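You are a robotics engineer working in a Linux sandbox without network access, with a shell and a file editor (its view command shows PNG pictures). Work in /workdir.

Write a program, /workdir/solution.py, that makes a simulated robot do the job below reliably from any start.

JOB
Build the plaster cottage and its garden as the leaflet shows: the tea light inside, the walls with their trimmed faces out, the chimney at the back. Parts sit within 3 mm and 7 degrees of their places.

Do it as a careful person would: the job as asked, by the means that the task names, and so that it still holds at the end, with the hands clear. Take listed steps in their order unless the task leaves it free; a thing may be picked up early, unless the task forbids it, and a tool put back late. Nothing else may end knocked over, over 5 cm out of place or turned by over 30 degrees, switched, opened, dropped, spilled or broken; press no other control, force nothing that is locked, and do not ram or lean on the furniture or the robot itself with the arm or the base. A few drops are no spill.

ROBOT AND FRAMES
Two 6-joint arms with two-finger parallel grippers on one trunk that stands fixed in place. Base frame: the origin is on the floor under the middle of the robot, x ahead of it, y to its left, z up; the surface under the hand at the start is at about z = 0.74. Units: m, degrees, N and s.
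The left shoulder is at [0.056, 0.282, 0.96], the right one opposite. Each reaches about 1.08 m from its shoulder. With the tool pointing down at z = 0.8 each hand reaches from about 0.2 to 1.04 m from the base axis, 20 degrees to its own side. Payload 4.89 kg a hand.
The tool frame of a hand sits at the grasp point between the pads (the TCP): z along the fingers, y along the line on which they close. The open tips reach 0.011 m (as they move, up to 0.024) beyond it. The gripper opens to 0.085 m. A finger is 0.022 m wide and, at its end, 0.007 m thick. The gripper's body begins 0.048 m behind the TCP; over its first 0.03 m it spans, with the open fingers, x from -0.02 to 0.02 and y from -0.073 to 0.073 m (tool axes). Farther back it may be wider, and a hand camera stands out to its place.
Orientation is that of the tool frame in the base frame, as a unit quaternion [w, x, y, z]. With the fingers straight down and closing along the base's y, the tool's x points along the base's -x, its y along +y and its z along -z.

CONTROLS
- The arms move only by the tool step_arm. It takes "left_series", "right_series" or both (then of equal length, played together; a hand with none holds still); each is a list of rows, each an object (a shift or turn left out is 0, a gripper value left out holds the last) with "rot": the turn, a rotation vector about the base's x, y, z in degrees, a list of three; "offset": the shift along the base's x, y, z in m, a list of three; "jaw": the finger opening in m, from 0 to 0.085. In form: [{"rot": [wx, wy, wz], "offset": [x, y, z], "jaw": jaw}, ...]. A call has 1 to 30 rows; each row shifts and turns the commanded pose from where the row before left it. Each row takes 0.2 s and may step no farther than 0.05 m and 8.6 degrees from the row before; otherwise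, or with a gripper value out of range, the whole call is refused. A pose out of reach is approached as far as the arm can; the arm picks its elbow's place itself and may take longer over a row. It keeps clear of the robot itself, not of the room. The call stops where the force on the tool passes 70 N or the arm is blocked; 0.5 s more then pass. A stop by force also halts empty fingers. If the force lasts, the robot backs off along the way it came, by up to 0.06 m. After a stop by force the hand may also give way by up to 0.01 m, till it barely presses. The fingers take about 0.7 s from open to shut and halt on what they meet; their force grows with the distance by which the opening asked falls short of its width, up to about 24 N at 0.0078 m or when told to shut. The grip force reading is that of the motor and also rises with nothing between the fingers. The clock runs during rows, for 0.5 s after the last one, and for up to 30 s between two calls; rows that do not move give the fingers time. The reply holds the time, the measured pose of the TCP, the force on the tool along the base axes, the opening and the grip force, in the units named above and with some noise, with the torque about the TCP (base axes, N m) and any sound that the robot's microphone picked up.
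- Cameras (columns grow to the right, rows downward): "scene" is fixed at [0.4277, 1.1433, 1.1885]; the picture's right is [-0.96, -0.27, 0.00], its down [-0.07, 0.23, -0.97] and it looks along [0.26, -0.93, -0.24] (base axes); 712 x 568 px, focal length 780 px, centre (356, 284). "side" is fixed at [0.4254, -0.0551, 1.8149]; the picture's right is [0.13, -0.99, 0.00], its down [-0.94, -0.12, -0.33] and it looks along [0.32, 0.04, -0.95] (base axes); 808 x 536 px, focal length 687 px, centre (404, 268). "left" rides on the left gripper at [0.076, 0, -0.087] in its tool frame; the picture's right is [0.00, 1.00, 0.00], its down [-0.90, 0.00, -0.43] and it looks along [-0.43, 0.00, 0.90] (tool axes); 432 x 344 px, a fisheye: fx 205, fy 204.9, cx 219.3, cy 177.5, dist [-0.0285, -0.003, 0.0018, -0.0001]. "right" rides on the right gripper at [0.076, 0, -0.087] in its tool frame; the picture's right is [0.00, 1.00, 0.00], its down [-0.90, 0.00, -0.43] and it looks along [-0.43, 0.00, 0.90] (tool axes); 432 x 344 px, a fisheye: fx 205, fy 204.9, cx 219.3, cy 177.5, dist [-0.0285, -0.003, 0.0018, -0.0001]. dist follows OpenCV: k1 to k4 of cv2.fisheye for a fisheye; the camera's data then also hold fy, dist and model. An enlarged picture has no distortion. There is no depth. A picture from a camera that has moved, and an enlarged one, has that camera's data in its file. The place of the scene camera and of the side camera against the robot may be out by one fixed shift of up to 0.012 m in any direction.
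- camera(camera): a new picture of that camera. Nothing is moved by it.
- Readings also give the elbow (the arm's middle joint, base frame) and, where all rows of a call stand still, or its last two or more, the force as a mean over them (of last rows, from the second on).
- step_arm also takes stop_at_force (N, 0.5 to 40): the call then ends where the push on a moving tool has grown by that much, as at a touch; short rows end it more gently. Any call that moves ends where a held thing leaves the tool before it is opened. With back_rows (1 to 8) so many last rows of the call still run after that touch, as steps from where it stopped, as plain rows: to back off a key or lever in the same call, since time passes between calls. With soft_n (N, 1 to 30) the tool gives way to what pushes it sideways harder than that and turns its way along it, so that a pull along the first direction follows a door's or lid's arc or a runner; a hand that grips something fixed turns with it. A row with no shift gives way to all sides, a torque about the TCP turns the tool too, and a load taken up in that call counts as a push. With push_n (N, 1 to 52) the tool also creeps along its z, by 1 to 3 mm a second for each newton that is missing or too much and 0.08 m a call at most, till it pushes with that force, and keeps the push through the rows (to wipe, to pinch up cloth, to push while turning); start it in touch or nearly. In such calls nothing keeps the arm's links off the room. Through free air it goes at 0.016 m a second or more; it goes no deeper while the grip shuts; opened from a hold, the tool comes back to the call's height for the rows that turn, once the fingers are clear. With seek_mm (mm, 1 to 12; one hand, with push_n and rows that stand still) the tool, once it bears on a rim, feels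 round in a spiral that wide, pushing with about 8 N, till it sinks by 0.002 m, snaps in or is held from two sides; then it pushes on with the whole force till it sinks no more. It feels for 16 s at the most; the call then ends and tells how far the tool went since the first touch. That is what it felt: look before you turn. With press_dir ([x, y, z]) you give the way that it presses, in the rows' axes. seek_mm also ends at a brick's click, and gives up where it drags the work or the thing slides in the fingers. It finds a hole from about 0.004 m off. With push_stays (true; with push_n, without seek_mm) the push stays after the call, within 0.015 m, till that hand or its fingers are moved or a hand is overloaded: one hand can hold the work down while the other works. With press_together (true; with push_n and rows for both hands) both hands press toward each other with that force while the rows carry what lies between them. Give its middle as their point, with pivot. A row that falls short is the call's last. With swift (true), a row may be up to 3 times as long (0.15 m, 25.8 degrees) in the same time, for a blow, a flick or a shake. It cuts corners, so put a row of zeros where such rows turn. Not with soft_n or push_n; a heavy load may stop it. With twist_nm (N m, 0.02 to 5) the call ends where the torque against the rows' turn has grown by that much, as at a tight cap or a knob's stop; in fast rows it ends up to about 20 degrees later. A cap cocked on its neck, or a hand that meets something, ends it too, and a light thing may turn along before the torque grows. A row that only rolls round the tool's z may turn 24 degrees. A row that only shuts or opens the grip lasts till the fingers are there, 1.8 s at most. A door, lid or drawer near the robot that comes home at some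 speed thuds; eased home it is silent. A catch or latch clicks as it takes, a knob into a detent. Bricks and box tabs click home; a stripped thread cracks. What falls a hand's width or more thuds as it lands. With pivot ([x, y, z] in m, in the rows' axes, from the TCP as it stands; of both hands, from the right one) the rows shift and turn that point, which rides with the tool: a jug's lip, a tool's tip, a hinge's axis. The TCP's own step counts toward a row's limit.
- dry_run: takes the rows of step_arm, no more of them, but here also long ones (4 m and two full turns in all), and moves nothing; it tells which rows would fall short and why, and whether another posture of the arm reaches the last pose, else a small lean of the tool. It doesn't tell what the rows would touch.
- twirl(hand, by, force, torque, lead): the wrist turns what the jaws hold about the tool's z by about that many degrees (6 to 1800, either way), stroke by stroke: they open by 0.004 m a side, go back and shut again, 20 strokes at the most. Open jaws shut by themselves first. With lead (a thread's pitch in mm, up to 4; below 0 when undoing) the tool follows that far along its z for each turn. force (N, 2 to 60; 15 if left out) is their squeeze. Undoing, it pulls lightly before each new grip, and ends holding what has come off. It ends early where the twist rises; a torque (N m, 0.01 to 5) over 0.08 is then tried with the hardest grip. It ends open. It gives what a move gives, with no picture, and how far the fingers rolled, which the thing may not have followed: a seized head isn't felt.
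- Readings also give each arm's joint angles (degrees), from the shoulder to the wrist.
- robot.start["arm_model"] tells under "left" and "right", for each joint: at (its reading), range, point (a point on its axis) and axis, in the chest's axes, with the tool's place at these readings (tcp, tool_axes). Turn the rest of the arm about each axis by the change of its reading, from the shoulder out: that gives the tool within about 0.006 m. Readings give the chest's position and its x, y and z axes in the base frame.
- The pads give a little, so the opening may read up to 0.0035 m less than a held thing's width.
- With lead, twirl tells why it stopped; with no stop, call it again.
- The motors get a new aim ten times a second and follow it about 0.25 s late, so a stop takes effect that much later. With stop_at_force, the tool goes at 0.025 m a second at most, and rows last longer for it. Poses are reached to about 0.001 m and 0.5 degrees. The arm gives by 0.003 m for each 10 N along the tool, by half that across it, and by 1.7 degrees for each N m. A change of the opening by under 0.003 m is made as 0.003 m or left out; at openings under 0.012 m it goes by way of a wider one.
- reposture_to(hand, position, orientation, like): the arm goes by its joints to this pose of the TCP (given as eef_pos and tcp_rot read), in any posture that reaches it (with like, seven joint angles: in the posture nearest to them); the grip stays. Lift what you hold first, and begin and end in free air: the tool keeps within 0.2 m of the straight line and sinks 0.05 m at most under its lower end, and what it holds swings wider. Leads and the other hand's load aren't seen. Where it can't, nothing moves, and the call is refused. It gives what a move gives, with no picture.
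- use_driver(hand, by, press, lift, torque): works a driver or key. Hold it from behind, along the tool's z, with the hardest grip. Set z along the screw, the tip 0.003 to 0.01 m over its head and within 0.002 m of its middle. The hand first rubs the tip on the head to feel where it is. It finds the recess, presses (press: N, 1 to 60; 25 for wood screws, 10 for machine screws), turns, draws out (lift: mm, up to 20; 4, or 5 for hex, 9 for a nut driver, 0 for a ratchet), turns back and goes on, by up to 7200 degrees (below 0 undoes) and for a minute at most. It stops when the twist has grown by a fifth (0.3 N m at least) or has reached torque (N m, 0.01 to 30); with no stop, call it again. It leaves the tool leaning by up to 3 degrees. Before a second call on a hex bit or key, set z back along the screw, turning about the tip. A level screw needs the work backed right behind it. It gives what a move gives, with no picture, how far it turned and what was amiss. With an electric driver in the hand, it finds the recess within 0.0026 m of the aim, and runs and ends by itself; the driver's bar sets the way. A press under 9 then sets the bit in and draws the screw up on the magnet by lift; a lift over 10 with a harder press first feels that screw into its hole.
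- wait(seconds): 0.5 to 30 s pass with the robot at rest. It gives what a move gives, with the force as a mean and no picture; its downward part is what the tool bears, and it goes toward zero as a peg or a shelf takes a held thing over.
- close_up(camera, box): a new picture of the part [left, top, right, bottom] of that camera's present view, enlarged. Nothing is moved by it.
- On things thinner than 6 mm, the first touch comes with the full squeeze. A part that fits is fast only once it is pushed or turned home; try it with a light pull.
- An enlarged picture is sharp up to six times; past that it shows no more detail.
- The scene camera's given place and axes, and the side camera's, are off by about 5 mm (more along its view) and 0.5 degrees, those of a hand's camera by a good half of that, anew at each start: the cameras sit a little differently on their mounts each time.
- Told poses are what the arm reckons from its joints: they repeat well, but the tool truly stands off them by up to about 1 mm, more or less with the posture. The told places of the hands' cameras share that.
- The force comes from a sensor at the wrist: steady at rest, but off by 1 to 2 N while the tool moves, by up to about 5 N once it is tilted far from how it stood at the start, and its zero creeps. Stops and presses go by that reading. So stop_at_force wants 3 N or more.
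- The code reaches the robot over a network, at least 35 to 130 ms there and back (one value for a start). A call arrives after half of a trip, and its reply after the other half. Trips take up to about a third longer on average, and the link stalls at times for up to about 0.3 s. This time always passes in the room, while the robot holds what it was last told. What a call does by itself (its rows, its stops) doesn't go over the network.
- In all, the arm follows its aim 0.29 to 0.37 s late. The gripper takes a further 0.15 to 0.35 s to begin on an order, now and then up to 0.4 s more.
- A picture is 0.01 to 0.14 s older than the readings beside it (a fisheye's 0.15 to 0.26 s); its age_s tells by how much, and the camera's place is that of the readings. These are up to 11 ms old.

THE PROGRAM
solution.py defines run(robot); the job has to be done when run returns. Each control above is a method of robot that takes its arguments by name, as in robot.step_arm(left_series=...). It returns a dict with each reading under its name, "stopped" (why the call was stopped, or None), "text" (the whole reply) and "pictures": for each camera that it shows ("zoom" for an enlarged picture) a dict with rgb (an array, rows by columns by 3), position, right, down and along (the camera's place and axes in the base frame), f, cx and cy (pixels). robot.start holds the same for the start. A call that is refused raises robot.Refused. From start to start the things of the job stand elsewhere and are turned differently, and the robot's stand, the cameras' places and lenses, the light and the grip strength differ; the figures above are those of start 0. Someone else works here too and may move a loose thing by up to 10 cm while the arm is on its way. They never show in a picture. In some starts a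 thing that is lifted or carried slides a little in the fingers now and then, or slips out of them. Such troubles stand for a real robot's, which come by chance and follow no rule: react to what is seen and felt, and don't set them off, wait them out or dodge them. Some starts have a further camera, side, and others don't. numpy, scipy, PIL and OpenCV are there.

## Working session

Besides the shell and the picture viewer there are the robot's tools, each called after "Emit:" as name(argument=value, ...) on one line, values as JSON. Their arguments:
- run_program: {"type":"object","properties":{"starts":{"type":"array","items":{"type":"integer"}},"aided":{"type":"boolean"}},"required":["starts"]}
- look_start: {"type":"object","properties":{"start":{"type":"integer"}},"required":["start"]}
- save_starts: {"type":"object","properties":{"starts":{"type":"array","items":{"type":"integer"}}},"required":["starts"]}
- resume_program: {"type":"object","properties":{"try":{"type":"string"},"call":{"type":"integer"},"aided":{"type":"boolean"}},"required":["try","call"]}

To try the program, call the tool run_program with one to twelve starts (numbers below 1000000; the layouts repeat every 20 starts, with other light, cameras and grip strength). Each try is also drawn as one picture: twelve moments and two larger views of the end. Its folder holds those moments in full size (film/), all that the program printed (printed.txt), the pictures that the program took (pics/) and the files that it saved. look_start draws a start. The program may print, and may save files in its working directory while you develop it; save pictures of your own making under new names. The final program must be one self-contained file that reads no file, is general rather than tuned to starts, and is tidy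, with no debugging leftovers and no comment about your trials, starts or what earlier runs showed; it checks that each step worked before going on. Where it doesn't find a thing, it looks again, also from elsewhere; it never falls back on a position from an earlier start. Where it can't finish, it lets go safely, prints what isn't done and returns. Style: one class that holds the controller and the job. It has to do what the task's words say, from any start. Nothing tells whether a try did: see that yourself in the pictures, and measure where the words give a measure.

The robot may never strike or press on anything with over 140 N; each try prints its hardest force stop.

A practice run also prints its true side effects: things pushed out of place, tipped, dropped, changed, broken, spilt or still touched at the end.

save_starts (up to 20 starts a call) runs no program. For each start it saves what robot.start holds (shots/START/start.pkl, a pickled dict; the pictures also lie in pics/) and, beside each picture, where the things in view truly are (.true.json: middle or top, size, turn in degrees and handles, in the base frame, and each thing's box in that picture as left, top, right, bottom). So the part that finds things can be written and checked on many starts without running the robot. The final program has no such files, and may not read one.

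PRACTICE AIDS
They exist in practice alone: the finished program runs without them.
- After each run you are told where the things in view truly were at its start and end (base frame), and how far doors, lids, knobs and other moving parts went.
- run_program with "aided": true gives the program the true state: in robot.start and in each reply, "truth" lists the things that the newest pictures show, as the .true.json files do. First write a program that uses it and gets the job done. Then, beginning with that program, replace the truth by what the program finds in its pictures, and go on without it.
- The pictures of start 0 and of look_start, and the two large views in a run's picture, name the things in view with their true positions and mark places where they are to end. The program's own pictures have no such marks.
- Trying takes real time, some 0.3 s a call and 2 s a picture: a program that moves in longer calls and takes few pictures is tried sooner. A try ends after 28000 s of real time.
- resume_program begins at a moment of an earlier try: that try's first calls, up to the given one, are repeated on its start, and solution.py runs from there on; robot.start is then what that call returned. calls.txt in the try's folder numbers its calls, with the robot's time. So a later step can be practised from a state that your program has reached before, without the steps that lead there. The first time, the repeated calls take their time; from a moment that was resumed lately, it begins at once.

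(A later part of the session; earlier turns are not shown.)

```bash
cd /workdir; ls runs/002_start0 runs/002_start0/*/ ; cut -c1-700 runs/002_start0/printed.txt | head -50; cat runs/002_start0/calls.txt
```

```text
runs/002_start0:
calls.txt
film
film.png
pics
printed.txt
solution.py
x_base_side.pkl
x_base_side.png
x_leaf_scene.pkl
x_leaf_scene.png
x_leaf_side.pkl
x_leaf_side.png
x_left.pkl
x_left.png
x_parts_scene.pkl
x_parts_scene.png
x_rack_scene.pkl
x_rack_scene.png
x_rack_side.pkl
x_rack_side.png
x_right.pkl
x_right.png
x_right2.pkl
x_right2.png
x_right_full.pkl
x_right_full.png

runs/002_start0/film/:
00_0s.png
01_0s.png
02_0s.png
03_8s.png
04_8s.png
05_8s.png
06_8s.png
07_8s.png
08_8s.png
09_8s.png
10_8s.png
11_8s.png

runs/002_start0/pics/:
000_left.json
000_left.png
000_right.json
000_right.png
000_scene.json
000_scene.png
000_side.json
000_side.png
001_zoom.json
001_zoom.png
002_zoom.json
002_zoom.png
003_zoom.json
003_zoom.png
004_zoom.json
004_zoom.png
005_zoom.json
005_zoom.png
006_zoom.json
006_zoom.png
007_zoom.json
007_zoom.png
008_zoom.json
008_zoom.png
012_right.json
012_right.png
013_zoom.json
013_zoom.png
['Refused', 'start']
dict_keys(['stopped', 'text', 't', 'left_eef_pos', 'left_tcp_rot', 'left_force', 'left_torque', 'left_gripper_width', 'left_grip_force', 'left_joint angles', 'left_elbow', 'right_eef_pos', 'right_tcp_rot', 'right_force', 'right_torque', 'right_gripper_width', 'right_grip_force', 'right_joint angles', 'right_elbow', 'chest position', 'chest axes', 'truth', 'pictures', 'arm_model'])
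[{'name': 'garden base', 'centre': [0.825, -0.091, 0.748], 'size': [0.23, 0.176, 0.016], 'yaw': -87.0, 'tilt': 0, 'foot_top_z': [0.74, 0.756]}, {'name': 'door gable', 'centre': [0.822, 0.287, 0.797], 'size': [0.08, 0.01, 0.098], 'yaw': -61.0, 'tilt': 0, 'foot_top_z': [0.748, 0.846]}, {'name': 'heart gable', 'centre': [0.875, 0.188, 0.797], 'size': [0.08, 0.01, 0.098], 'yaw': -61.0, 'tilt': 0, 'foot_top_z': [0.748, 0.846]}, {'name': 'window wall', 'centre': [0.765, 0.256, 0.776], 'size': [0.068, 0.01, 0.056], 'yaw': -61.0, 'tilt': 0, 'foot_top_z': [0.748, 0.804]}, {'name': 'picket fence', 'centre': [0.708, 0.224, 0.768], 'size': [0.061, 0.008, 0.039], 'yaw': -61.0, 'tilt': 0, 'foot_top_z': [0
x_leaf_side (536, 808, 3) {'position': array([ 0.4254, -0.0551,  1.8149]), 'right': array([ 0.1287, -0.9917,  0.    ]), 'down': array([-0.9379, -0.1217, -0.325 ]), 'along': array([ 0.3223,  0.0418, -0.9457]), 'f': 1753.3, 'cx': 312.1, 'cy': 684.0, 'age_s': 0.039}
2.55 times; it has an f, cx and cy of its own
dict_keys(['stopped', 'text', '2.55 times; it has an f, cx and cy of its own', 'truth', 'pictures'])
x_leaf_scene (568, 712, 3) {'position': array([0.4277, 1.1433, 1.1885]), 'right': array([-0.9624, -0.2717,  0.    ]), 'down': array([-0.0656,  0.2322, -0.9704]), 'along': array([ 0.2637, -0.9339, -0.2413]), 'f': 1927.0, 'cx': 827.7, 'cy': 256.8, 'age_s': 0.051}
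x_base_side (536, 808, 3) {'position': array([ 0.4254, -0.0551,  1.8149]), 'right': array([ 0.1287, -0.9917,  0.    ]), 'down': array([-0.9379, -0.1217, -0.325 ]), 'along': array([ 0.3223,  0.0418, -0.9457]), 'f': 2832.3, 'cx': 173.1, 'cy': 280.4, 'age_s': 0.052}
x_rack_side (536, 808, 3) {'position': array([ 0.4254, -0.0551,  1.8149]), 'right': array([ 0.1287, -0.9917,  0.    ]), 'down': array([-0.9379, -0.1217, -0.325 ]), 'along': array([ 0.3223,  0.0418, -0.9457]), 'f': 2375.5, 'cx': 841.4, 'cy': 304.3, 'age_s': 0.045}
x_rack_scene (568, 712, 3) {'position': array([0.4277, 1.1433, 1.1885]), 'right': array([-0.9624, -0.2717,  0.    ]), 'down': array([-0.0656,  0.2322, -0.9704]), 'along': array([ 0.2637, -0.9339, -0.2413]), 'f': 3165.7, 'cx': 542.6, 'cy': -146.1, 'age_s': 0.027}
x_parts_scene (568, 712, 3) {'position': array([0.4277, 1.1433, 1.1885]), 'right': array([-0.9624, -0.2717,  0.    ]), 'down': array([-0.0656,  0.2322, -0.9704]), 'along': array([ 0.2637, -0.9339, -0.2413]), 'f': 3545.6, 'cx': 19.7, 'cy': 86.3, 'age_s': 0.05}
x_right (432, 432, 3) {'position': array([ 0.5704, -0.3508,  1.111 ]), 'right': array([0.0016, 1.    , 0.0014]), 'down': array([ 0.9031, -0.002 ,  0.4293]), 'along': array([ 4.293e-01,  6.000e-04, -9.031e-01]), 'f': 281.5, 'cx': 28.3, 'cy': 222.7, 'age_s': 0.214}
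x_left (432, 432, 3) {'position': array([0.5534, 0.2696, 1.1512]), 'right': array([0.0016, 1.    , 0.0021]), 'down': array([ 0.9031, -0.0024,  0.4293]), 'along': array([ 0.4293,  0.0011, -0.9031]), 'f': 662.8, 'cx': 289.7, 'cy': 129.8, 'age_s': 0.181}
t: 3.9
left_eef_pos: [0.6298, 0.2696, 1.0645]
left_tcp_rot: [0.0, 0.0, 1.0, 0.0]
left_force: [0.2, -0.4, 0.0]
left_torque: [0.05, 0.03, 0.0]
left_gripper_width: 0.0852
left_grip_force: 0.0
left_joint angles: [1.6, 12.0, 0.0, 88.2, 100.2, 90.0, 1.6]
left_elbow: [0.148, 0.4102, 1.3761]
right_eef_pos: [0.6477, -0.151, 1.0239]
right_tcp_rot: [0.0, 0.0, 1.0, 0.0]
right_force: [0.1, -0.5, -0.2]
right_torque: [0.09, 0.02, 0.01]
right_gripper_width: 0.0852
right_grip_force: 0.1
right_joint angles: [12.6, 20.8, 0.0, 82.7, 103.5, 90.0, 12.6]
right_elbow: [0.206, -0.38, 1.3569]
right joints allow a turn about the tool's z of: [160.0, -180.0]
chest position: [-0.0001, -0.0001, 0.9599]
chest axes: [[1.0, 0.0, 0.0], [0.0, 1.0, 0.0], [0.0, 0.0, 1.0]]
dict_keys(['stopped', 'text', 't', 'left_eef_pos', 'left_tcp_rot', 'left_force', 'left_torque', 'left_gripper_width', 'left_grip_force', 'left_joint angles', 'left_elbow', 'right_eef_pos', 'right_tcp_rot', 'right_force', 'right_torque', 'right_gripper_width', 'right_grip_force', 'right_joint angles', 'right_elbow', "right joints allow a turn about the tool's z of", 'chest position', 'chest axes', 'truth', 'pictures']) dict_keys([])
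t: 7.5
left_eef_pos: [0.6298, 0.2697, 1.0644]
left_tcp_rot: [0.0, 0.0, 1.0, 0.0]
left_force: [0.4, -0.2, 0.0]
left_torque: [0.03, 0.07, 0.0]
left_gripper_width: 0.0852
left_grip_force: 0.1
left_joint angles: [1.6, 12.0, 0.0, 88.2, 100.2, 90.0, 1.6]
left_elbow: [0.148, 0.4102, 1.3761]
right_eef_pos: [0.6469, -0.1504, 1.0228]
right_tcp_rot: [0.574, -0.001, 0.819, 0.003]
right_force: [-5.3, -0.1, 4.1]
right_torque: [0.05, 0.28, 0.1]
right_gripper_width: 0.0852
right_grip_force: 0.0
right_joint angles: [19.4, 25.5, 0.0, 122.3, 216.8, 107.9, 6.9]
1 0.1 s close_up
2 0.3 s close_up
3 0.5 s close_up
4 0.6 s close_up
5 0.8 s close_up
6 1.0 s close_up
7 1.1 s close_up
8 1.3 s close_up
9 3.9 s step_arm
10 7.5 s step_arm
11 7.7 s camera
12 7.8 s close_up
```

View /workdir/runs/002_start0/x_leaf_scene.png

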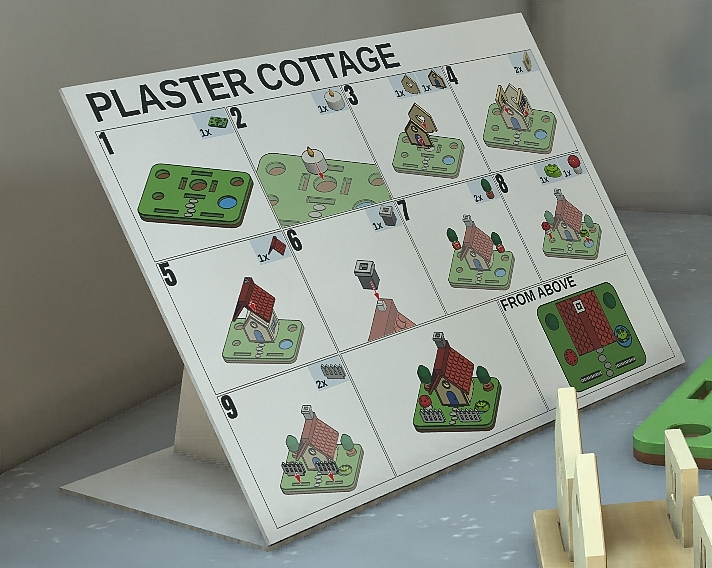

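View /workdir/runs/002_start0/x_base_side.png

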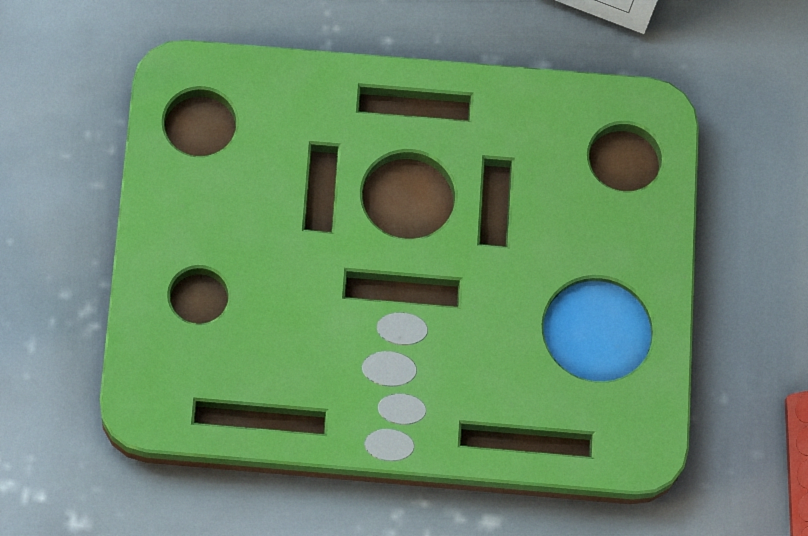

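View /workdir/runs/002_start0/x_rack_side.png

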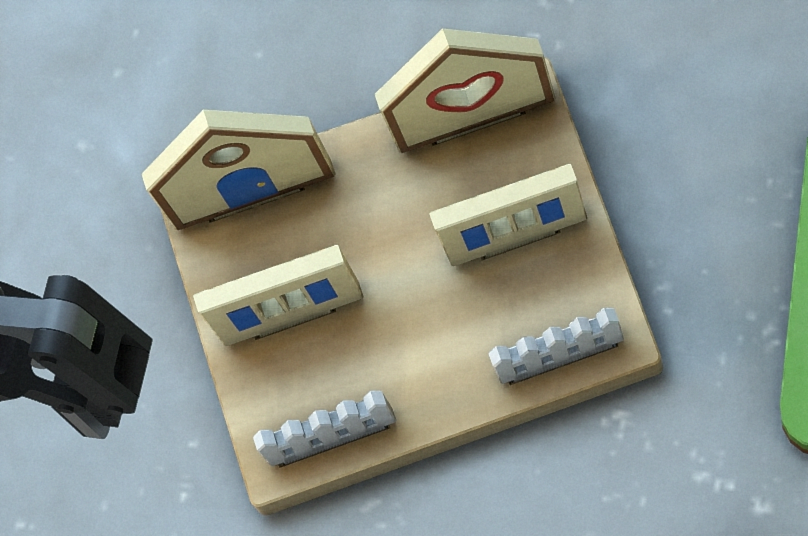

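View /workdir/runs/002_start0/x_parts_scene.png

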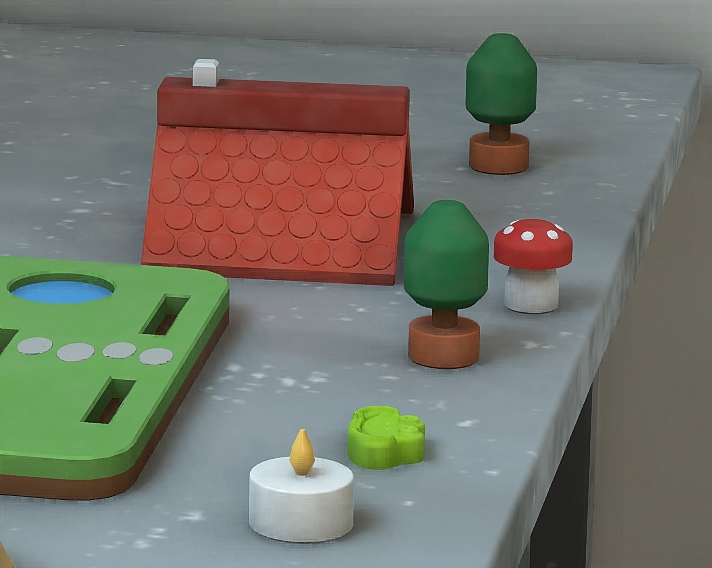

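View /workdir/runs/002_start0/x_right_full.png

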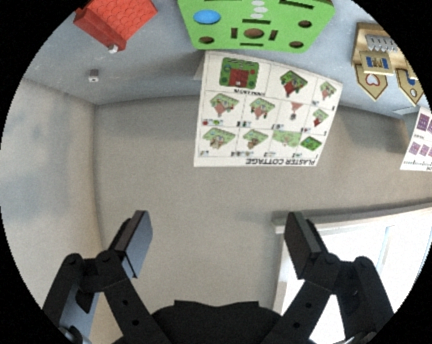

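View /workdir/runs/002_start0/x_left.png

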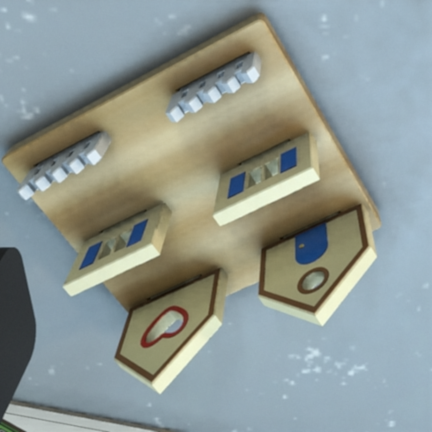

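```bash
cd /workdir; cat > explib.py <<'E'
import numpy as np, cv2, pickle
from scipy.spatial.transform import Rotation as Rot
def quat(q): return Rot.from_quat([q[1],q[2],q[3],q[0]])
DOWN=Rot.from_matrix([[-1,0,0],[0,1,0],[0,0,-1]])
def ori(yaw,pitch=0): return Rot.from_euler('z',yaw,degrees=True)*Rot.from_euler('y',-pitch,degrees=True)*DOWN
class X:
    def __init__(s,robot): s.r=robot; s.st=robot.start; s.truth=robot.start.get('truth'); s.n=0
    def pose(s,h): return np.array(s.st[h+'_eef_pos']),quat(s.st[h+'_tcp_rot'])
    def go(s,h,p,R=None,jaw=None,step=0.045,**kw):
        p0,R0=s.pose(h); R=R0 if R is None else R
        d=np.array(p)-p0; w=np.degrees((R*R0.inv()).as_rotvec())
        n=int(max(1,np.ceil(np.linalg.norm(d)/step),np.ceil(np.linalg.norm(w)/8.4)))
        row={'offset':list(d/n),'rot':list(w/n)}
        if jaw is not None: row['jaw']=jaw
        while n>0:
            s.st=s.r.step_arm(**{h+'_series':[row]*min(n,30)},**kw); n-=30
        p1,R1=s.pose(h)
        print('go',h,np.round(p,4),'err mm',np.round((p1-p)*1000,1),'deg',np.round(np.degrees((R1*R.inv()).as_rotvec()),2),s.st['stopped'],s.st[h+'_force'],s.st[h+'_gripper_width'],s.st[h+'_grip_force'],s.st['t'])
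        return s.st
    def jaw(s,h,j):
        s.st=s.r.step_arm(**{h+'_series':[{'jaw':j}]})
        print('jaw',j,s.st[h+'_gripper_width'],s.st[h+'_grip_force'],s.st[h+'_force'],s.st['t'])
    def save(s,r,key,name,h=None):
        p=dict(r['pictures'][key]); p['truth']=r.get('truth')
        if h: p['tcp']=s.st[h+'_eef_pos']; p['q']=s.st[h+'_tcp_rot']; p['jaw']=s.st[h+'_gripper_width']
        cv2.imwrite(name+'.png',p['rgb'][:,:,::-1]); pickle.dump(p,open(name+'.pkl','wb')); return p
    def pic(s,h,name): return s.save(s.r.camera(camera=h),h,name,h if h in('left','right') else None)
    def zoom(s,h,box,name): return s.save(s.r.close_up(camera=h,box=[int(b) for b in box]),'zoom',name,h if h in('left','right') else None)
def project(p,P):
    P=np.atleast_2d(P)-p['position']; x=P@p['right']; y=P@p['down']; z=P@p['along']
    if p.get('model')=='fisheye':
        r=np.hypot(x,y); t=np.arctan2(r,z); k=p['dist']; td=t*(1+k[0]*t**2+k[1]*t**4+k[2]*t**6+k[3]*t**8); sc=td/np.maximum(r,1e-9)
        return np.c_[p['f']*x*sc+p['cx'],p['fy']*y*sc+p['cy']]
    return np.c_[p['f']*x/z+p['cx'],p['f']*y/z+p['cy']]
def ray(p,uv):
    uv=np.atleast_2d(uv).astype(float); x=(uv[:,0]-p['cx'])/p['f']; y=(uv[:,1]-p['cy'])/p.get('fy',p['f'])
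    if p.get('model')=='fisheye':
        td=np.hypot(x,y); t=td.copy(); k=p['dist']
        for _ in range(10): t=td/(1+k[0]*t**2+k[1]*t**4+k[2]*t**6+k[3]*t**8)
        s=np.sin(t)/np.maximum(td,1e-9); d=np.c_[x*s,y*s,np.cos(t)]
    else: d=np.c_[x,y,np.ones(len(x))]
    d=d@np.array([p['right'],p['down'],p['along']]); return d/np.linalg.norm(d,axis=1)[:,None]
E
cat explib.py > solution.py; cat >> solution.py <<'E'
def run(robot):
    x=X(robot)
    x.go('right',[0.9,-0.13,1.02],ori(0,20))
    x.pic('right','x_full')
    x.zoom('right',[90,40,350,300],'x_z')
    for i,(u,v) in enumerate([(u,v) for v in (80,140,200) for u in (130,190,250,310)]):
        x.zoom('right',[u-40,v-40,u+40,v+40],'x_l%02d'%i)
E
```

```text
(no output)
```

Emit:
run_program(starts=[0], aided=true)

```text
start 0: the program ran to its end; ended at 4 s after 15 calls; force stops 0; side effects: none; picture: runs/003_start0/film.png
truly, at the start (base frame, m): garden base middle [0.825, -0.091, 0.748], turned -87.0 degrees; door gable middle [0.822, 0.287, 0.797], turned -61.0 degrees; heart gable middle [0.875, 0.188, 0.797], turned -61.0 degrees; window wall middle [0.765, 0.256, 0.776], turned -61.0 degrees; picket fence middle [0.708, 0.224, 0.768], turned -61.0 degrees; window wall middle [0.818, 0.157, 0.776], turned -61.0 degrees; picket fence middle [0.761, 0.126, 0.768], turned -61.0 degrees; cottage roof middle [0.745, -0.31, 0.78], turned -84.0 degrees; chimney middle [0.971, -0.479, 0.754], turned 64.0 degrees; battery tea light middle [0.667, 0.021, 0.758], turned -141.0 degrees; garden tree middle [0.65, -0.17, 0.772], turned 34.0 degrees; garden tree middle [0.671, -0.455, 0.772], turned -132.0 degrees; toadstool middle [0.626, -0.246, 0.758], turned -36.0 degrees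; pond frog middle [0.652, -0.059, 0.746], turned 97.0 degrees; panel rack middle [0.792, 0.206, 0.748], turned -61.0 degrees; gift bow cast middle [0.727, 0.471, 0.746], turned -75.0 degrees
truly, at the end (base frame, m): garden base middle [0.825, -0.091, 0.748], turned -87.0 degrees; door gable middle [0.822, 0.287, 0.797], turned -61.0 degrees; heart gable middle [0.875, 0.188, 0.797], turned -61.0 degrees; window wall middle [0.765, 0.256, 0.776], turned -61.0 degrees; picket fence middle [0.708, 0.224, 0.768], turned -61.0 degrees; window wall middle [0.818, 0.157, 0.776], turned -61.0 degrees; picket fence middle [0.761, 0.126, 0.768], turned -61.0 degrees; cottage roof middle [0.745, -0.31, 0.78], turned -84.0 degrees; chimney middle [0.971, -0.479, 0.754], turned 64.0 degrees; battery tea light middle [0.667, 0.021, 0.758], turned -141.0 degrees; garden tree middle [0.65, -0.17, 0.772], turned 34.0 degrees; garden tree middle [0.671, -0.455, 0.772], turned -132.0 degrees; toadstool middle [0.626, -0.246, 0.758], turned -36.0 degrees; pond frog middle [0.652, -0.059, 0.746], turned 97.0 degrees; leaflet middle [1.089, -0.002, 0.873], turned -105.0 degrees; panel rack middle [0.792, 0.206, 0.748], turned -61.0 degrees
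go right [ 0.9  -0.13  1.02] err mm [-0.3  0.6  0.4] deg [-0.19  0.3  -0.27] None [-2.4, 0.5, 1.8] 0.0852 0.1 2.3
```

```bash
cd /workdir; cat > mont.py <<'E'
import sys,cv2,numpy as np,glob
out,cols,w=sys.argv[1],int(sys.argv[2]),int(sys.argv[3]); fs=sys.argv[4:]
rot=out.startswith('R')
ims=[]
for f in fs:
    im=cv2.imread(f)
    if rot: im=im[::-1,::-1].copy()
    h=int(round(im.shape[0]*w/im.shape[1])); im=cv2.resize(im,(w,h),interpolation=cv2.INTER_AREA if w<im.shape[1] else cv2.INTER_CUBIC)
    cv2.putText(im,f.split('/')[-1][:-4],(3,12),0,0.45,(0,0,0),3);cv2.putText(im,f.split('/')[-1][:-4],(3,12),0,0.45,(0,255,255),1); ims.append(im)
H=max(i.shape[0] for i in ims); ims=[np.pad(i,((0,H-i.shape[0]),(0,0),(0,0))) for i in ims]
while len(ims)%cols: ims.append(ims[0]*0)
cv2.imwrite('/workdir/m.png',np.vstack([np.hstack(ims[r:r+cols]) for r in range(0,len(ims),cols)]))
E
python3 mont.py R 4 400 $(ls -r runs/003_start0/x_l*.png)
```

```text
(no output)
```

View /workdir/m.png

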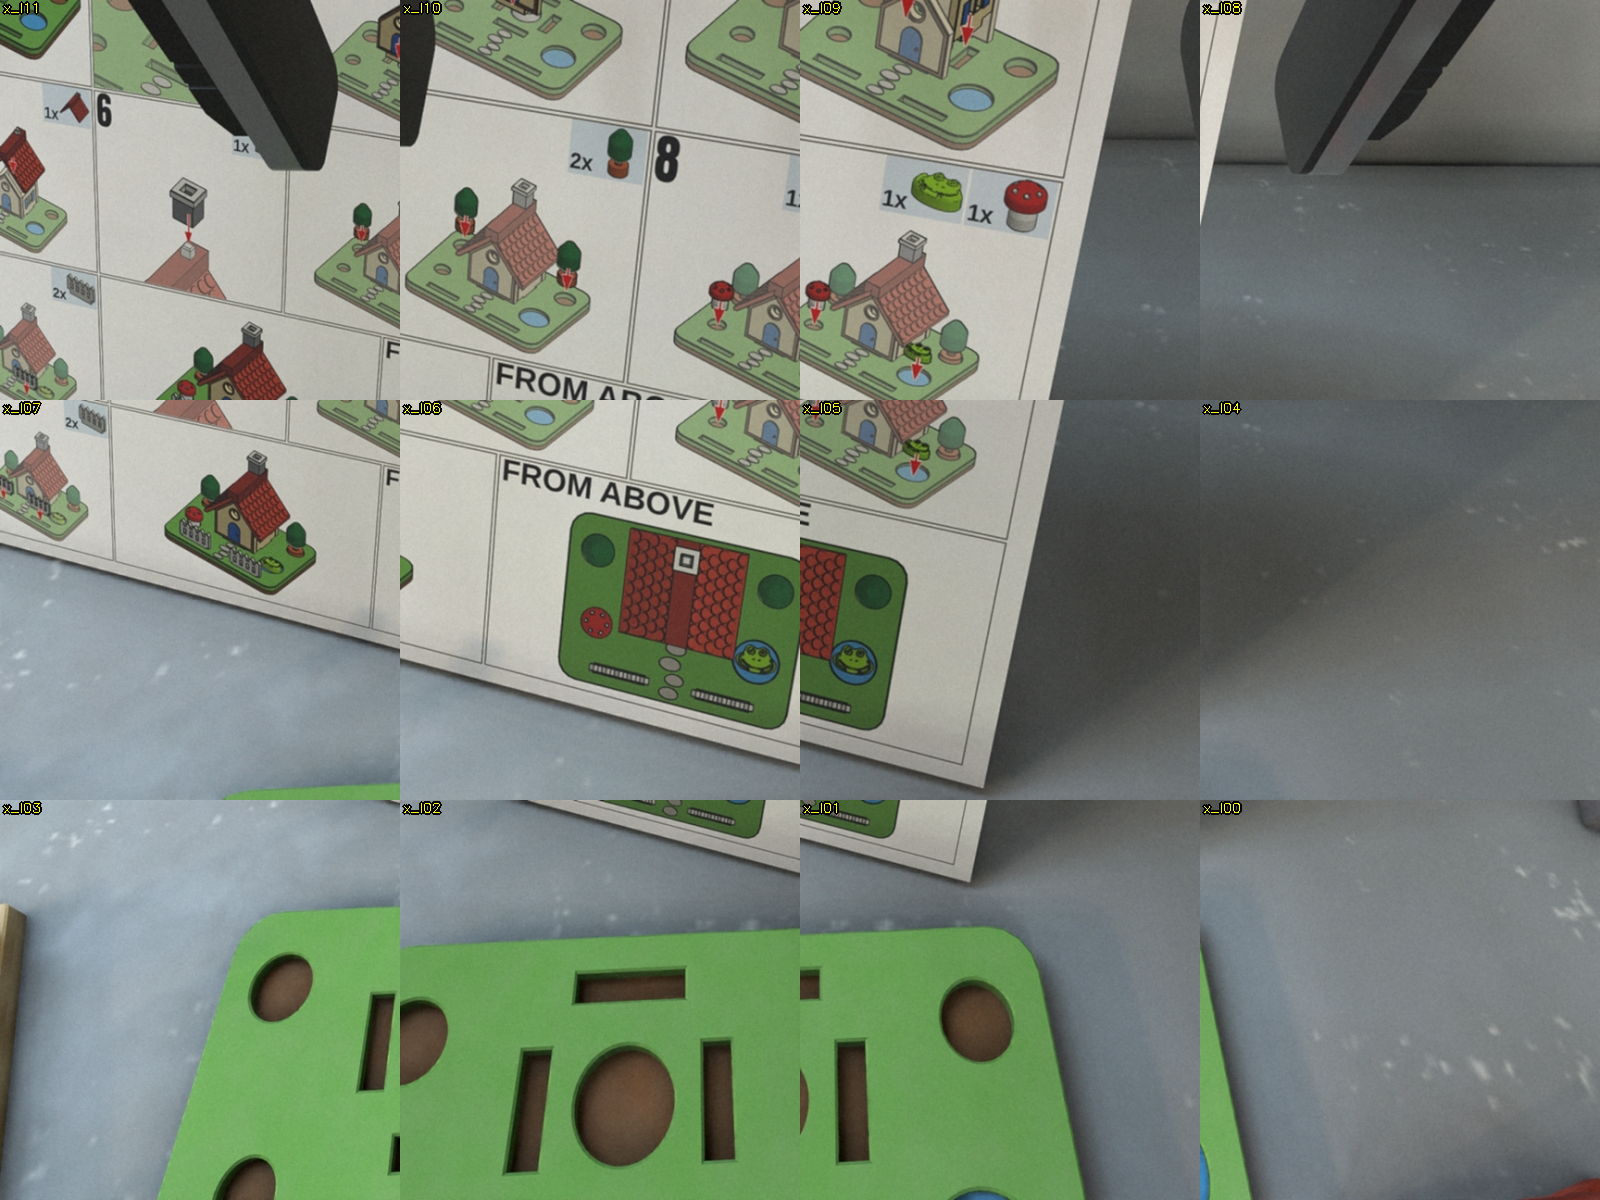

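```bash
cd /workdir; cat > truths.py <<'E'
import pickle, json, glob, numpy as np
def truth(i):
    seen={}
    for f in sorted(glob.glob(f'/workdir/shots/{i}/pics/*.true.json')):
        for t in json.load(open(f))['things']:
            seen[(t['name'],tuple(t['centre']))]=t
    return [seen[k] for k in sorted(seen)]
E
python3 - <<'E'
from truths import *
L=np.array([.06,.42]);R=np.array([.06,-.42])
for i in range(20):
    T=truth(i); s=f'{i:2d} '
    for t in T:
        c=np.array(t['centre'][:2]); dl=np.linalg.norm(c-L); dr=np.linalg.norm(c-R)
        if t['name'] in('garden base','door gable','heart gable','leaflet','panel rack'):
            s+=f"{t['name'][:5]} {c[0]:.2f},{c[1]:+.2f} y{t['yaw']:+4.0f} L{dl:.2f} R{dr:.2f} | "
    s+=' loose maxR %.2f'%max(np.linalg.norm(np.array(t['centre'][:2])-R) for t in T if t['name'] in ('chimney','cottage roof','garden tree','toadstool','pond frog','battery tea light'))
    print(s, T[0]['foot_top_z'][0], len(T))
names=set(t['name'] for i in range(20) for t in truth(i)); print(names)
print(set((t['name'],tuple(t['size'])) for i in range(20) for t in truth(i)))
for i in range(20): print(i,[t['yaw'] for t in truth(i) if t['name'] in('door gable','heart gable','window wall','picket fence')])
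E
```

```text
 0 door  0.82,+0.29 y -61 L0.77 R1.04 | garde 0.82,-0.09 y -87 L0.92 R0.83 | heart 0.88,+0.19 y -61 L0.85 R1.02 | panel 0.79,+0.21 y -61 L0.76 R0.96 |  loose maxR 0.91 0.74 16
 1 door  0.89,+0.12 y -95 L0.88 R0.99 | garde 0.87,-0.19 y +96 L1.01 R0.84 | heart 0.88,+0.01 y -95 L0.92 R0.93 |  loose maxR 0.89 0.74 15
 2 door  0.72,+0.16 y -80 L0.71 R0.88 | garde 0.76,-0.18 y -76 L0.92 R0.74 | heart 0.74,+0.05 y -80 L0.78 R0.83 | panel 0.67,+0.09 y -80 L0.69 R0.79 |  loose maxR 0.88 0.74 16
 3 door  0.74,+0.18 y-108 L0.72 R0.91 | garde 0.76,-0.18 y +89 L0.92 R0.74 | heart 0.71,+0.07 y-108 L0.73 R0.81 | panel 0.66,+0.15 y-108 L0.66 R0.83 |  loose maxR 0.90 0.74 16
 4 door  0.88,+0.21 y-105 L0.85 R1.03 | garde 0.84,-0.14 y -93 L0.96 R0.82 | heart 0.85,+0.10 y-105 L0.85 R0.94 | panel 0.80,+0.17 y-105 L0.78 R0.95 |  loose maxR 0.82 0.74 16
 5 door  0.83,+0.14 y -84 L0.82 R0.95 | garde 0.88,-0.19 y -93 L1.02 R0.85 | heart 0.84,+0.03 y -84 L0.87 R0.90 | panel 0.77,+0.07 y -84 L0.79 R0.86 |  loose maxR 0.96 0.74 16
 6 door  0.86,+0.31 y -96 L0.81 R1.08 | garde 0.72,-0.01 y  -2 L0.79 R0.78 | heart 0.85,+0.20 y -96 L0.82 R1.00 |  loose maxR 0.82 0.74 16
 7 door  0.86,+0.28 y -86 L0.81 R1.07 | garde 0.79,-0.13 y -83 L0.92 R0.79 | heart 0.87,+0.17 y -86 L0.85 R1.00 | panel 0.80,+0.22 y -86 L0.77 R0.98 |  loose maxR 0.80 0.74 16
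 8 door  0.87,+0.18 y -87 L0.84 R1.01 | garde 0.80,-0.12 y -86 L0.92 R0.80 | heart 0.88,+0.07 y -87 L0.89 R0.95 | panel 0.81,+0.13 y -87 L0.80 R0.93 |  loose maxR 0.81 0.74 16
 9 door  0.78,+0.25 y -95 L0.74 R0.98 | garde 0.73,-0.11 y  +1 L0.86 R0.74 | heart 0.77,+0.14 y -95 L0.76 R0.90 | panel 0.71,+0.20 y -95 L0.69 R0.89 |  loose maxR 0.83 0.74 16
10 door  0.90,+0.15 y-104 L0.88 R1.01 | garde 0.83,-0.21 y -90 L1.00 R0.80 | heart 0.87,+0.04 y-104 L0.90 R0.93 | panel 0.82,+0.11 y-104 L0.83 R0.93 |  loose maxR 0.78 0.74 16
11 door  0.88,+0.06 y-121 L0.89 R0.95 | garde 0.82,-0.22 y -86 L0.99 R0.79 | heart 0.82,-0.03 y-121 L0.88 R0.85 | panel 0.79,+0.05 y-121 L0.82 R0.87 |  loose maxR 0.89 0.74 16
12 door  0.84,+0.22 y -70 L0.81 R1.01 | garde 0.82,-0.12 y -89 L0.94 R0.82 | heart 0.88,+0.12 y -70 L0.87 R0.98 | panel 0.80,+0.15 y -70 L0.79 R0.93 |  loose maxR 0.99 0.74 16
13 door  0.73,+0.31 y -72 L0.68 R0.99 | garde 0.79,-0.07 y+118 L0.88 R0.81 | heart 0.77,+0.21 y -72 L0.74 R0.95 | panel 0.69,+0.24 y -72 L0.65 R0.91 |  loose maxR 0.90 0.74 16
14 door  0.91,+0.10 y-110 L0.91 R1.00 | garde 0.86,-0.24 y -86 L1.04 R0.82 | heart 0.88,-0.01 y-110 L0.92 R0.91 | panel 0.83,+0.07 y-110 L0.85 R0.91 |  loose maxR 0.98 0.74 16
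15 door  0.87,+0.24 y-102 L0.83 R1.05 | garde 0.82,-0.07 y -87 L0.91 R0.84 | heart 0.85,+0.13 y-102 L0.84 R0.96 | panel 0.80,+0.20 y-102 L0.77 R0.96 |  loose maxR 0.89 0.74 16
16 door  0.78,+0.20 y-101 L0.76 R0.96 | garde 0.78,-0.10 y -90 L0.89 R0.78 | heart 0.76,+0.10 y-101 L0.77 R0.87 | panel 0.71,+0.16 y-101 L0.70 R0.87 |  loose maxR 0.75 0.74 16
17 door  0.65,+0.18 y -77 L0.64 R0.84 | garde 0.69,-0.24 y -84 L0.91 R0.66 | heart 0.68,+0.07 y -77 L0.71 R0.79 | panel 0.60,+0.11 y -77 L0.62 R0.76 |  loose maxR 0.75 0.74 16
18 door  0.73,+0.23 y-115 L0.70 R0.93 | garde 0.76,-0.10 y +89 L0.87 R0.77 | heart 0.68,+0.12 y-115 L0.69 R0.83 | panel 0.65,+0.20 y-115 L0.63 R0.85 |  loose maxR 0.74 0.74 16
19 door  0.80,+0.20 y -99 L0.77 R0.96 | garde 0.77,-0.20 y -10 L0.95 R0.75 | heart 0.78,+0.09 y -99 L0.79 R0.88 | panel 0.72,+0.15 y -99 L0.72 R0.87 |  loose maxR 0.89 0.74 16
{'gift heart cast', 'battery tea light', 'window wall', 'garden base', 'cottage roof', 'heart gable', 'picket fence', 'door gable', 'gift bow cast', 'toadstool', 'pond frog', 'chimney', 'garden tree', 'panel rack'}
{('picket fence', (0.061, 0.008, 0.039)), ('gift heart cast', (0.042, 0.034, 0.013)), ('pond frog', (0.038, 0.028, 0.012)), ('heart gable', (0.08, 0.01, 0.098)), ('garden base', (0.23, 0.176, 0.016)), ('panel rack', (0.2, 0.17, 0.016)), ('cottage roof', (0.114, 0.108, 0.08)), ('chimney', (0.025, 0.025, 0.028)), ('battery tea light', (0.036, 0.036, 0.035)), ('garden tree', (0.033, 0.033, 0.064)), ('window wall', (0.068, 0.01, 0.056)), ('door gable', (0.08, 0.01, 0.098)), ('toadstool', (0.032, 0.032, 0.036)), ('gift bow cast', (0.041, 0.041, 0.013))}
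0 [-61.0, -61.0, -61.0, -61.0, -61.0, -61.0]
1 [-95.0, -95.0, -95.0, -95.0, -95.0, -95.0]
2 [-80.0, -80.0, -80.0, -80.0, -80.0, -80.0]
3 [-108.0, -108.0, -108.0, -108.0, -108.0, -108.0]
4 [-105.0, -105.0, -105.0, -105.0, -105.0, -105.0]
5 [-84.0, -84.0, -84.0, -84.0, -84.0, -84.0]
6 [-96.0, -96.0, -96.0, -96.0, -96.0, -96.0]
7 [-86.0, -86.0, -86.0, -86.0, -86.0, -86.0]
8 [-87.0, -87.0, -87.0, -87.0, -87.0, -87.0]
9 [-95.0, -95.0, -95.0, -95.0, -95.0, -95.0]
10 [-104.0, -104.0, -104.0, -104.0, -104.0, -104.0]
11 [-121.0, -121.0, -121.0, -121.0, -121.0, -121.0]
12 [-70.0, -70.0, -70.0, -70.0, -70.0, -70.0]
13 [-72.0, -72.0, -72.0, -72.0, -72.0, -72.0]
14 [-110.0, -110.0, -110.0, -110.0, -110.0, -110.0]
15 [-102.0, -102.0, -102.0, -102.0, -102.0, -102.0]
16 [-101.0, -101.0, -101.0, -101.0, -101.0, -101.0]
17 [-77.0, -77.0, -77.0, -77.0, -77.0, -77.0]
18 [-115.0, -115.0, -115.0, -115.0, -115.0, -115.0]
19 [-99.0, -99.0, -99.0, -99.0, -99.0, -99.0]
```

View /workdir/m_side1.png

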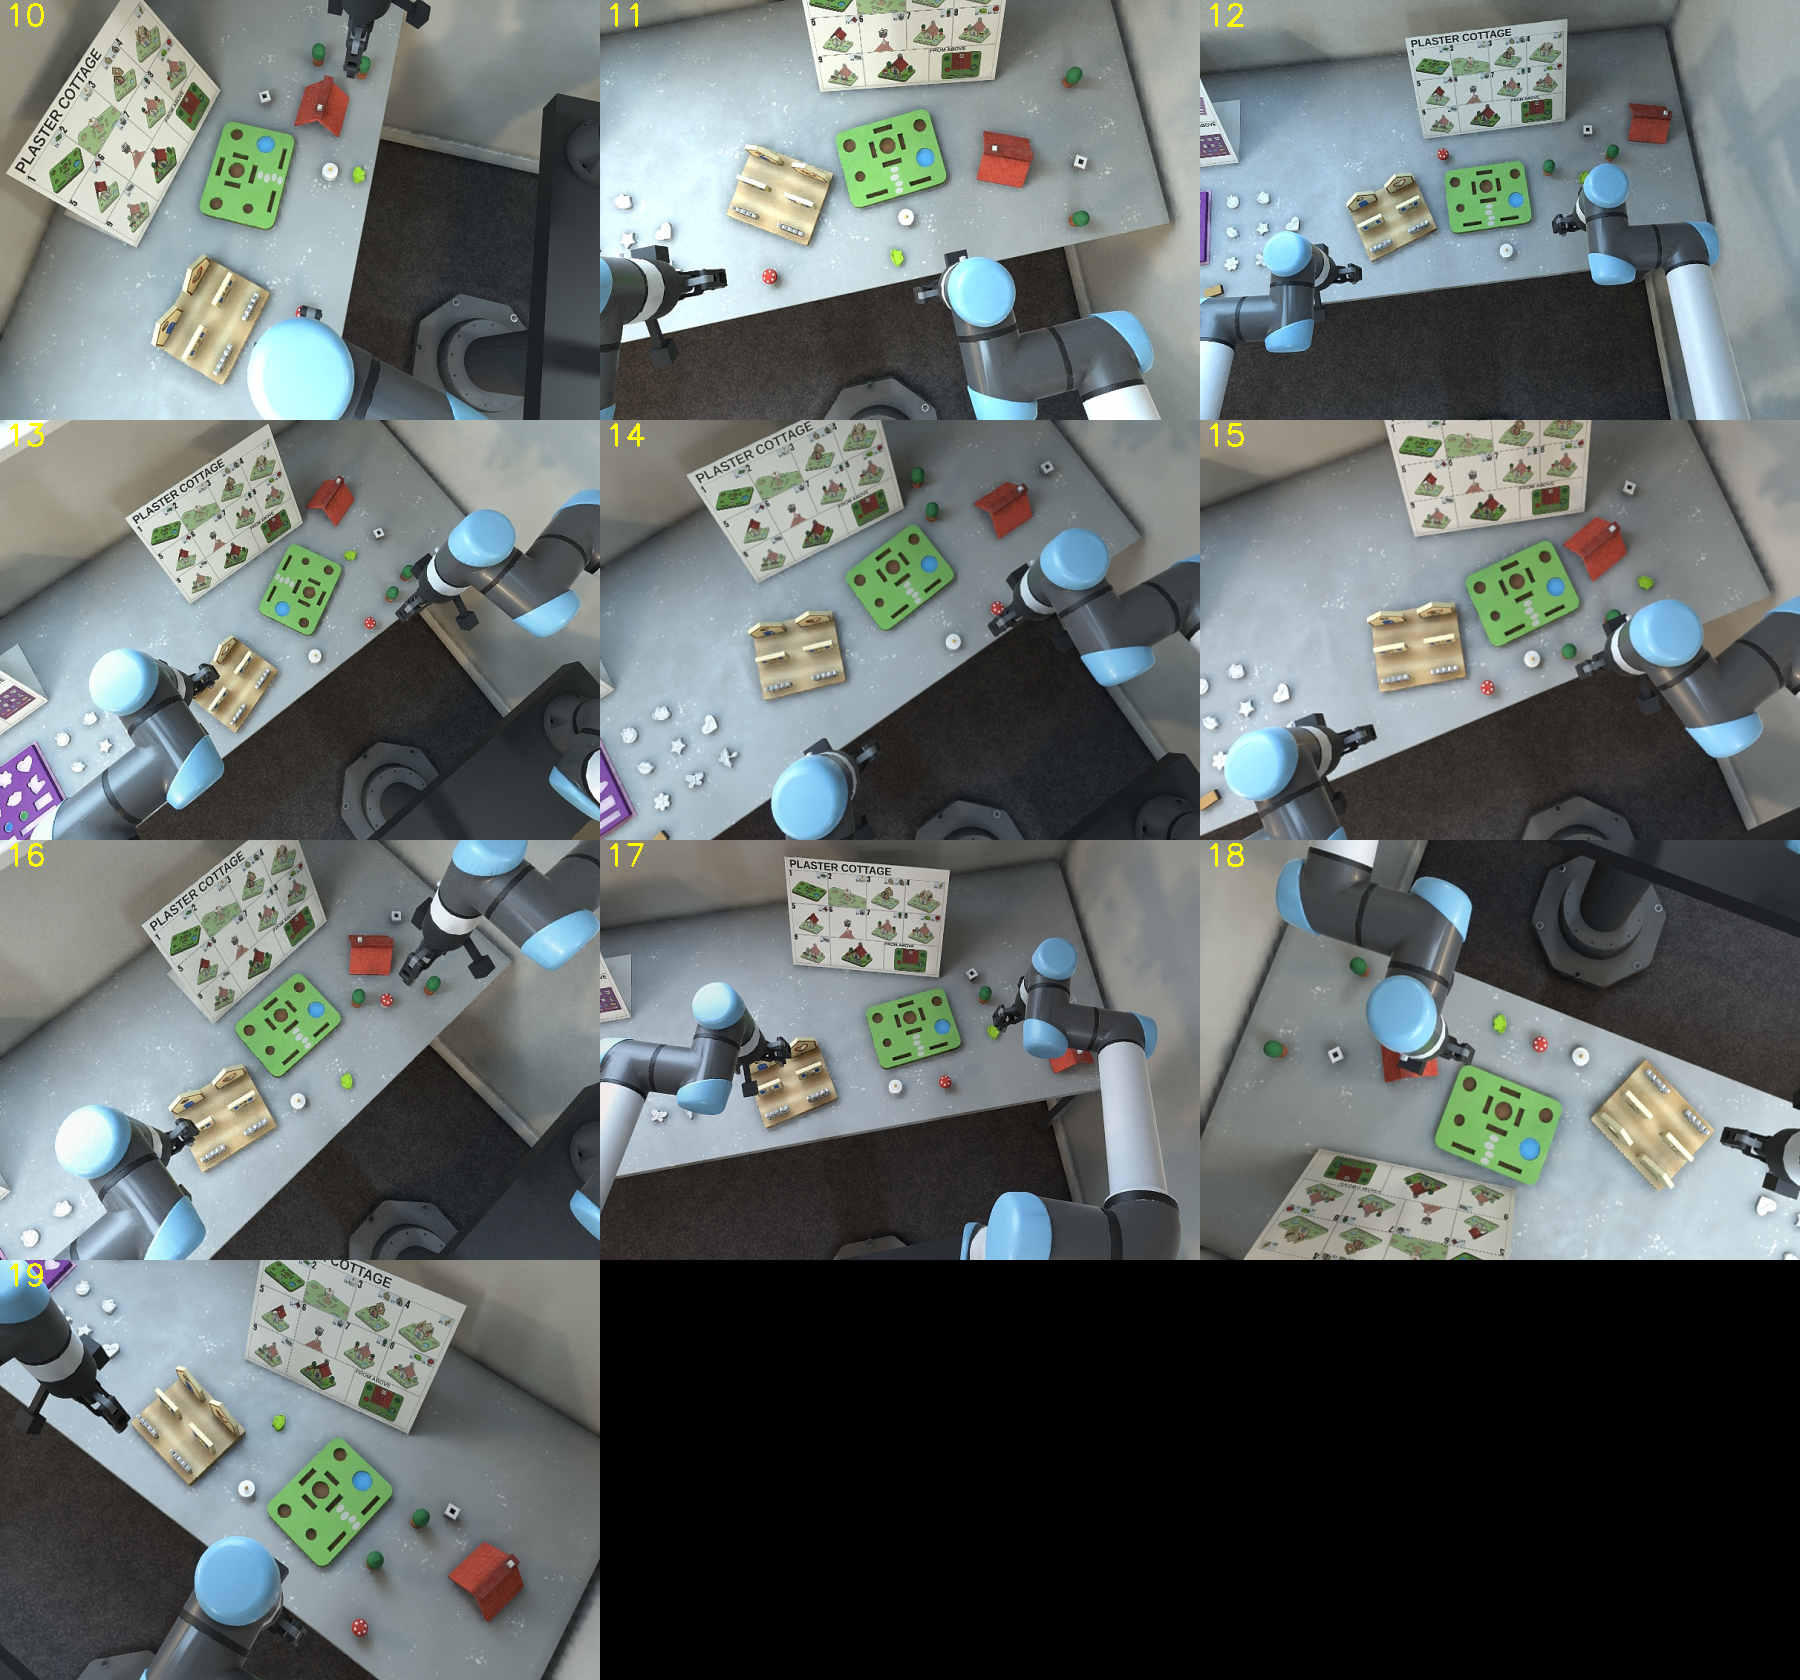

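```bash
cd /workdir; cat >> explib.py <<'E'
CAMP=np.array([0.076,0,-0.087]); CAMA=np.array([-0.43,0,0.903])
def look(x,h,P,yaw,pitch,dist,size,name,off=0):
    """camera aimed at P (turned 'off' degrees towards the fingers), zoom on it"""
    R=ori(yaw,pitch); a=np.radians(25.4+off); d=np.array([-np.sin(a),0,np.cos(a)])
    x.go(h,np.array(P)-R.apply(CAMP+d*dist),R)
    x.st=x.r.wait(seconds=0.5)
    v=177.5+205*np.radians(off); r=205*np.arctan(size/2/dist)
    return x.zoom(h,[219.3-r,v-r,219.3+r,v+r],name)
def thing(x,name,k=0): return [t for t in x.truth if t['name']==name][k]
E
cat explib.py > solution.py; cat >> solution.py <<'E'
def run(robot):
    x=X(robot)
    B=np.array(thing(x,'garden base')['centre'])+[0,0,0.008]
    x.go('right',[0.75,-0.15,1.02],ori(0))
    i=0
    for yaw,pitch,dist in [(0,0,.25),(45,0,.25),(90,0,.25),(135,0,.25),(45,0,.25),(-45,0,.25),(-90,0,.25),(-135,0,.25),(-60,-20,.25),(0,-20,.25),(0,15,.27),(60,-20,.25),(0,-15,.35)]:
        look(x,'right',B,yaw,pitch,dist,0.3,'b%02d'%i,off=-10); i+=1
    for dx,dy in [(.03,0),(-.05,.06),(-.05,-.06),(.04,.07),(.04,-.07)]:
        look(x,'right',B+[dx,dy,0],0,0,0.19,0.13,'b%02d'%i,off=-10); i+=1
    for nm,k,size,dist in [('battery tea light',0,.06,.19),('pond frog',0,.06,.19),('garden tree',0,.09,.22),('toadstool',0,.06,.19),('cottage roof',0,.19,.24),('chimney',0,.06,.19)]:
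        P=thing(x,nm,k)['centre']
        for j,(yaw,pitch) in enumerate([(0,0),(-70,0),(70,0),(0,-15)] if nm!='chimney' else [(0,10),(-40,10),(40,10)]):
            look(x,'right',P,yaw,pitch,dist,size,'p_%s%d'%(nm.split()[-1],j),off=-10)
    x.go('right',[0.55,-0.25,1.0],ori(0))
    for j in (0.085,0.06,0.04,0.025,0.01,0):
        x.jaw('right',j); x.pic('right','f%03d'%(j*1000))
    x.jaw('right',0.085)
    P=thing(x,'panel rack')['centre']
    for j,(yaw,pitch) in enumerate([(29,0),(-61,0),(-16,0),(74,0),(119,0)]):
        look(x,'left',np.array(P)+[0,0,.03],yaw,pitch,0.3,0.28,'r%d'%j,off=-10)
    # grasp the panels and show them
    for nm,k,dz in [('door gable',0,.022),('heart gable',0,.022),('window wall',1,.014),('picket fence',0,.01)]:
        t=thing(x,nm,k); top=t['foot_top_z'][1]; c=np.array(t['centre']); R=ori(t['yaw'])
        n=nm.split()[0]
        x.go('left',[c[0],c[1],0.95],R,jaw=0.03)
        look(x,'left',c,t['yaw']+90,0,0.22,0.13,'s_'+n,off=0)
        x.go('left',[c[0],c[1],0.95],R)
        x.go('left',[c[0],c[1],top-dz],R,step=0.02)
        x.jaw('left',0)
        x.pic('left','h_%s0'%n)
        x.go('left',[c[0],c[1],top-dz+0.03],R,step=0.01)
        x.go('left',[c[0],c[1],1.0],R)
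        x.go('left',[0.7,0.15,1.0],ori(-16))
        x.pic('left','h_%s1'%n); x.zoom('left',[140,110,300,270],'h_%s2'%n)
        sc=robot.start['pictures']['scene']; u,v=project(sc,[0.7,0.15,0.99])[0]
        x.zoom('scene',[u-60,v-48,u+60,v+48],'t_%s0'%n)
        x.go('left',[0.7,0.15,1.0],ori(-106)); x.zoom('scene',[u-60,v-48,u+60,v+48],'t_%s1'%n)
        x.go('left',[0.7,0.15,1.0],ori(-166)); x.zoom('scene',[u-60,v-48,u+60,v+48],'t_%s2'%n)
        x.go('left',[0.7,0.15,1.0],R)
        x.go('left',[c[0],c[1],1.0],R)
        x.go('left',[c[0],c[1],top-dz+0.015],R)
        x.go('left',[c[0],c[1],top-dz-0.002],R,step=0.002,stop_at_force=4)
        x.jaw('left',0.03)
        x.go('left',[c[0],c[1],0.95],R)
E
```

```text
(no output)
```

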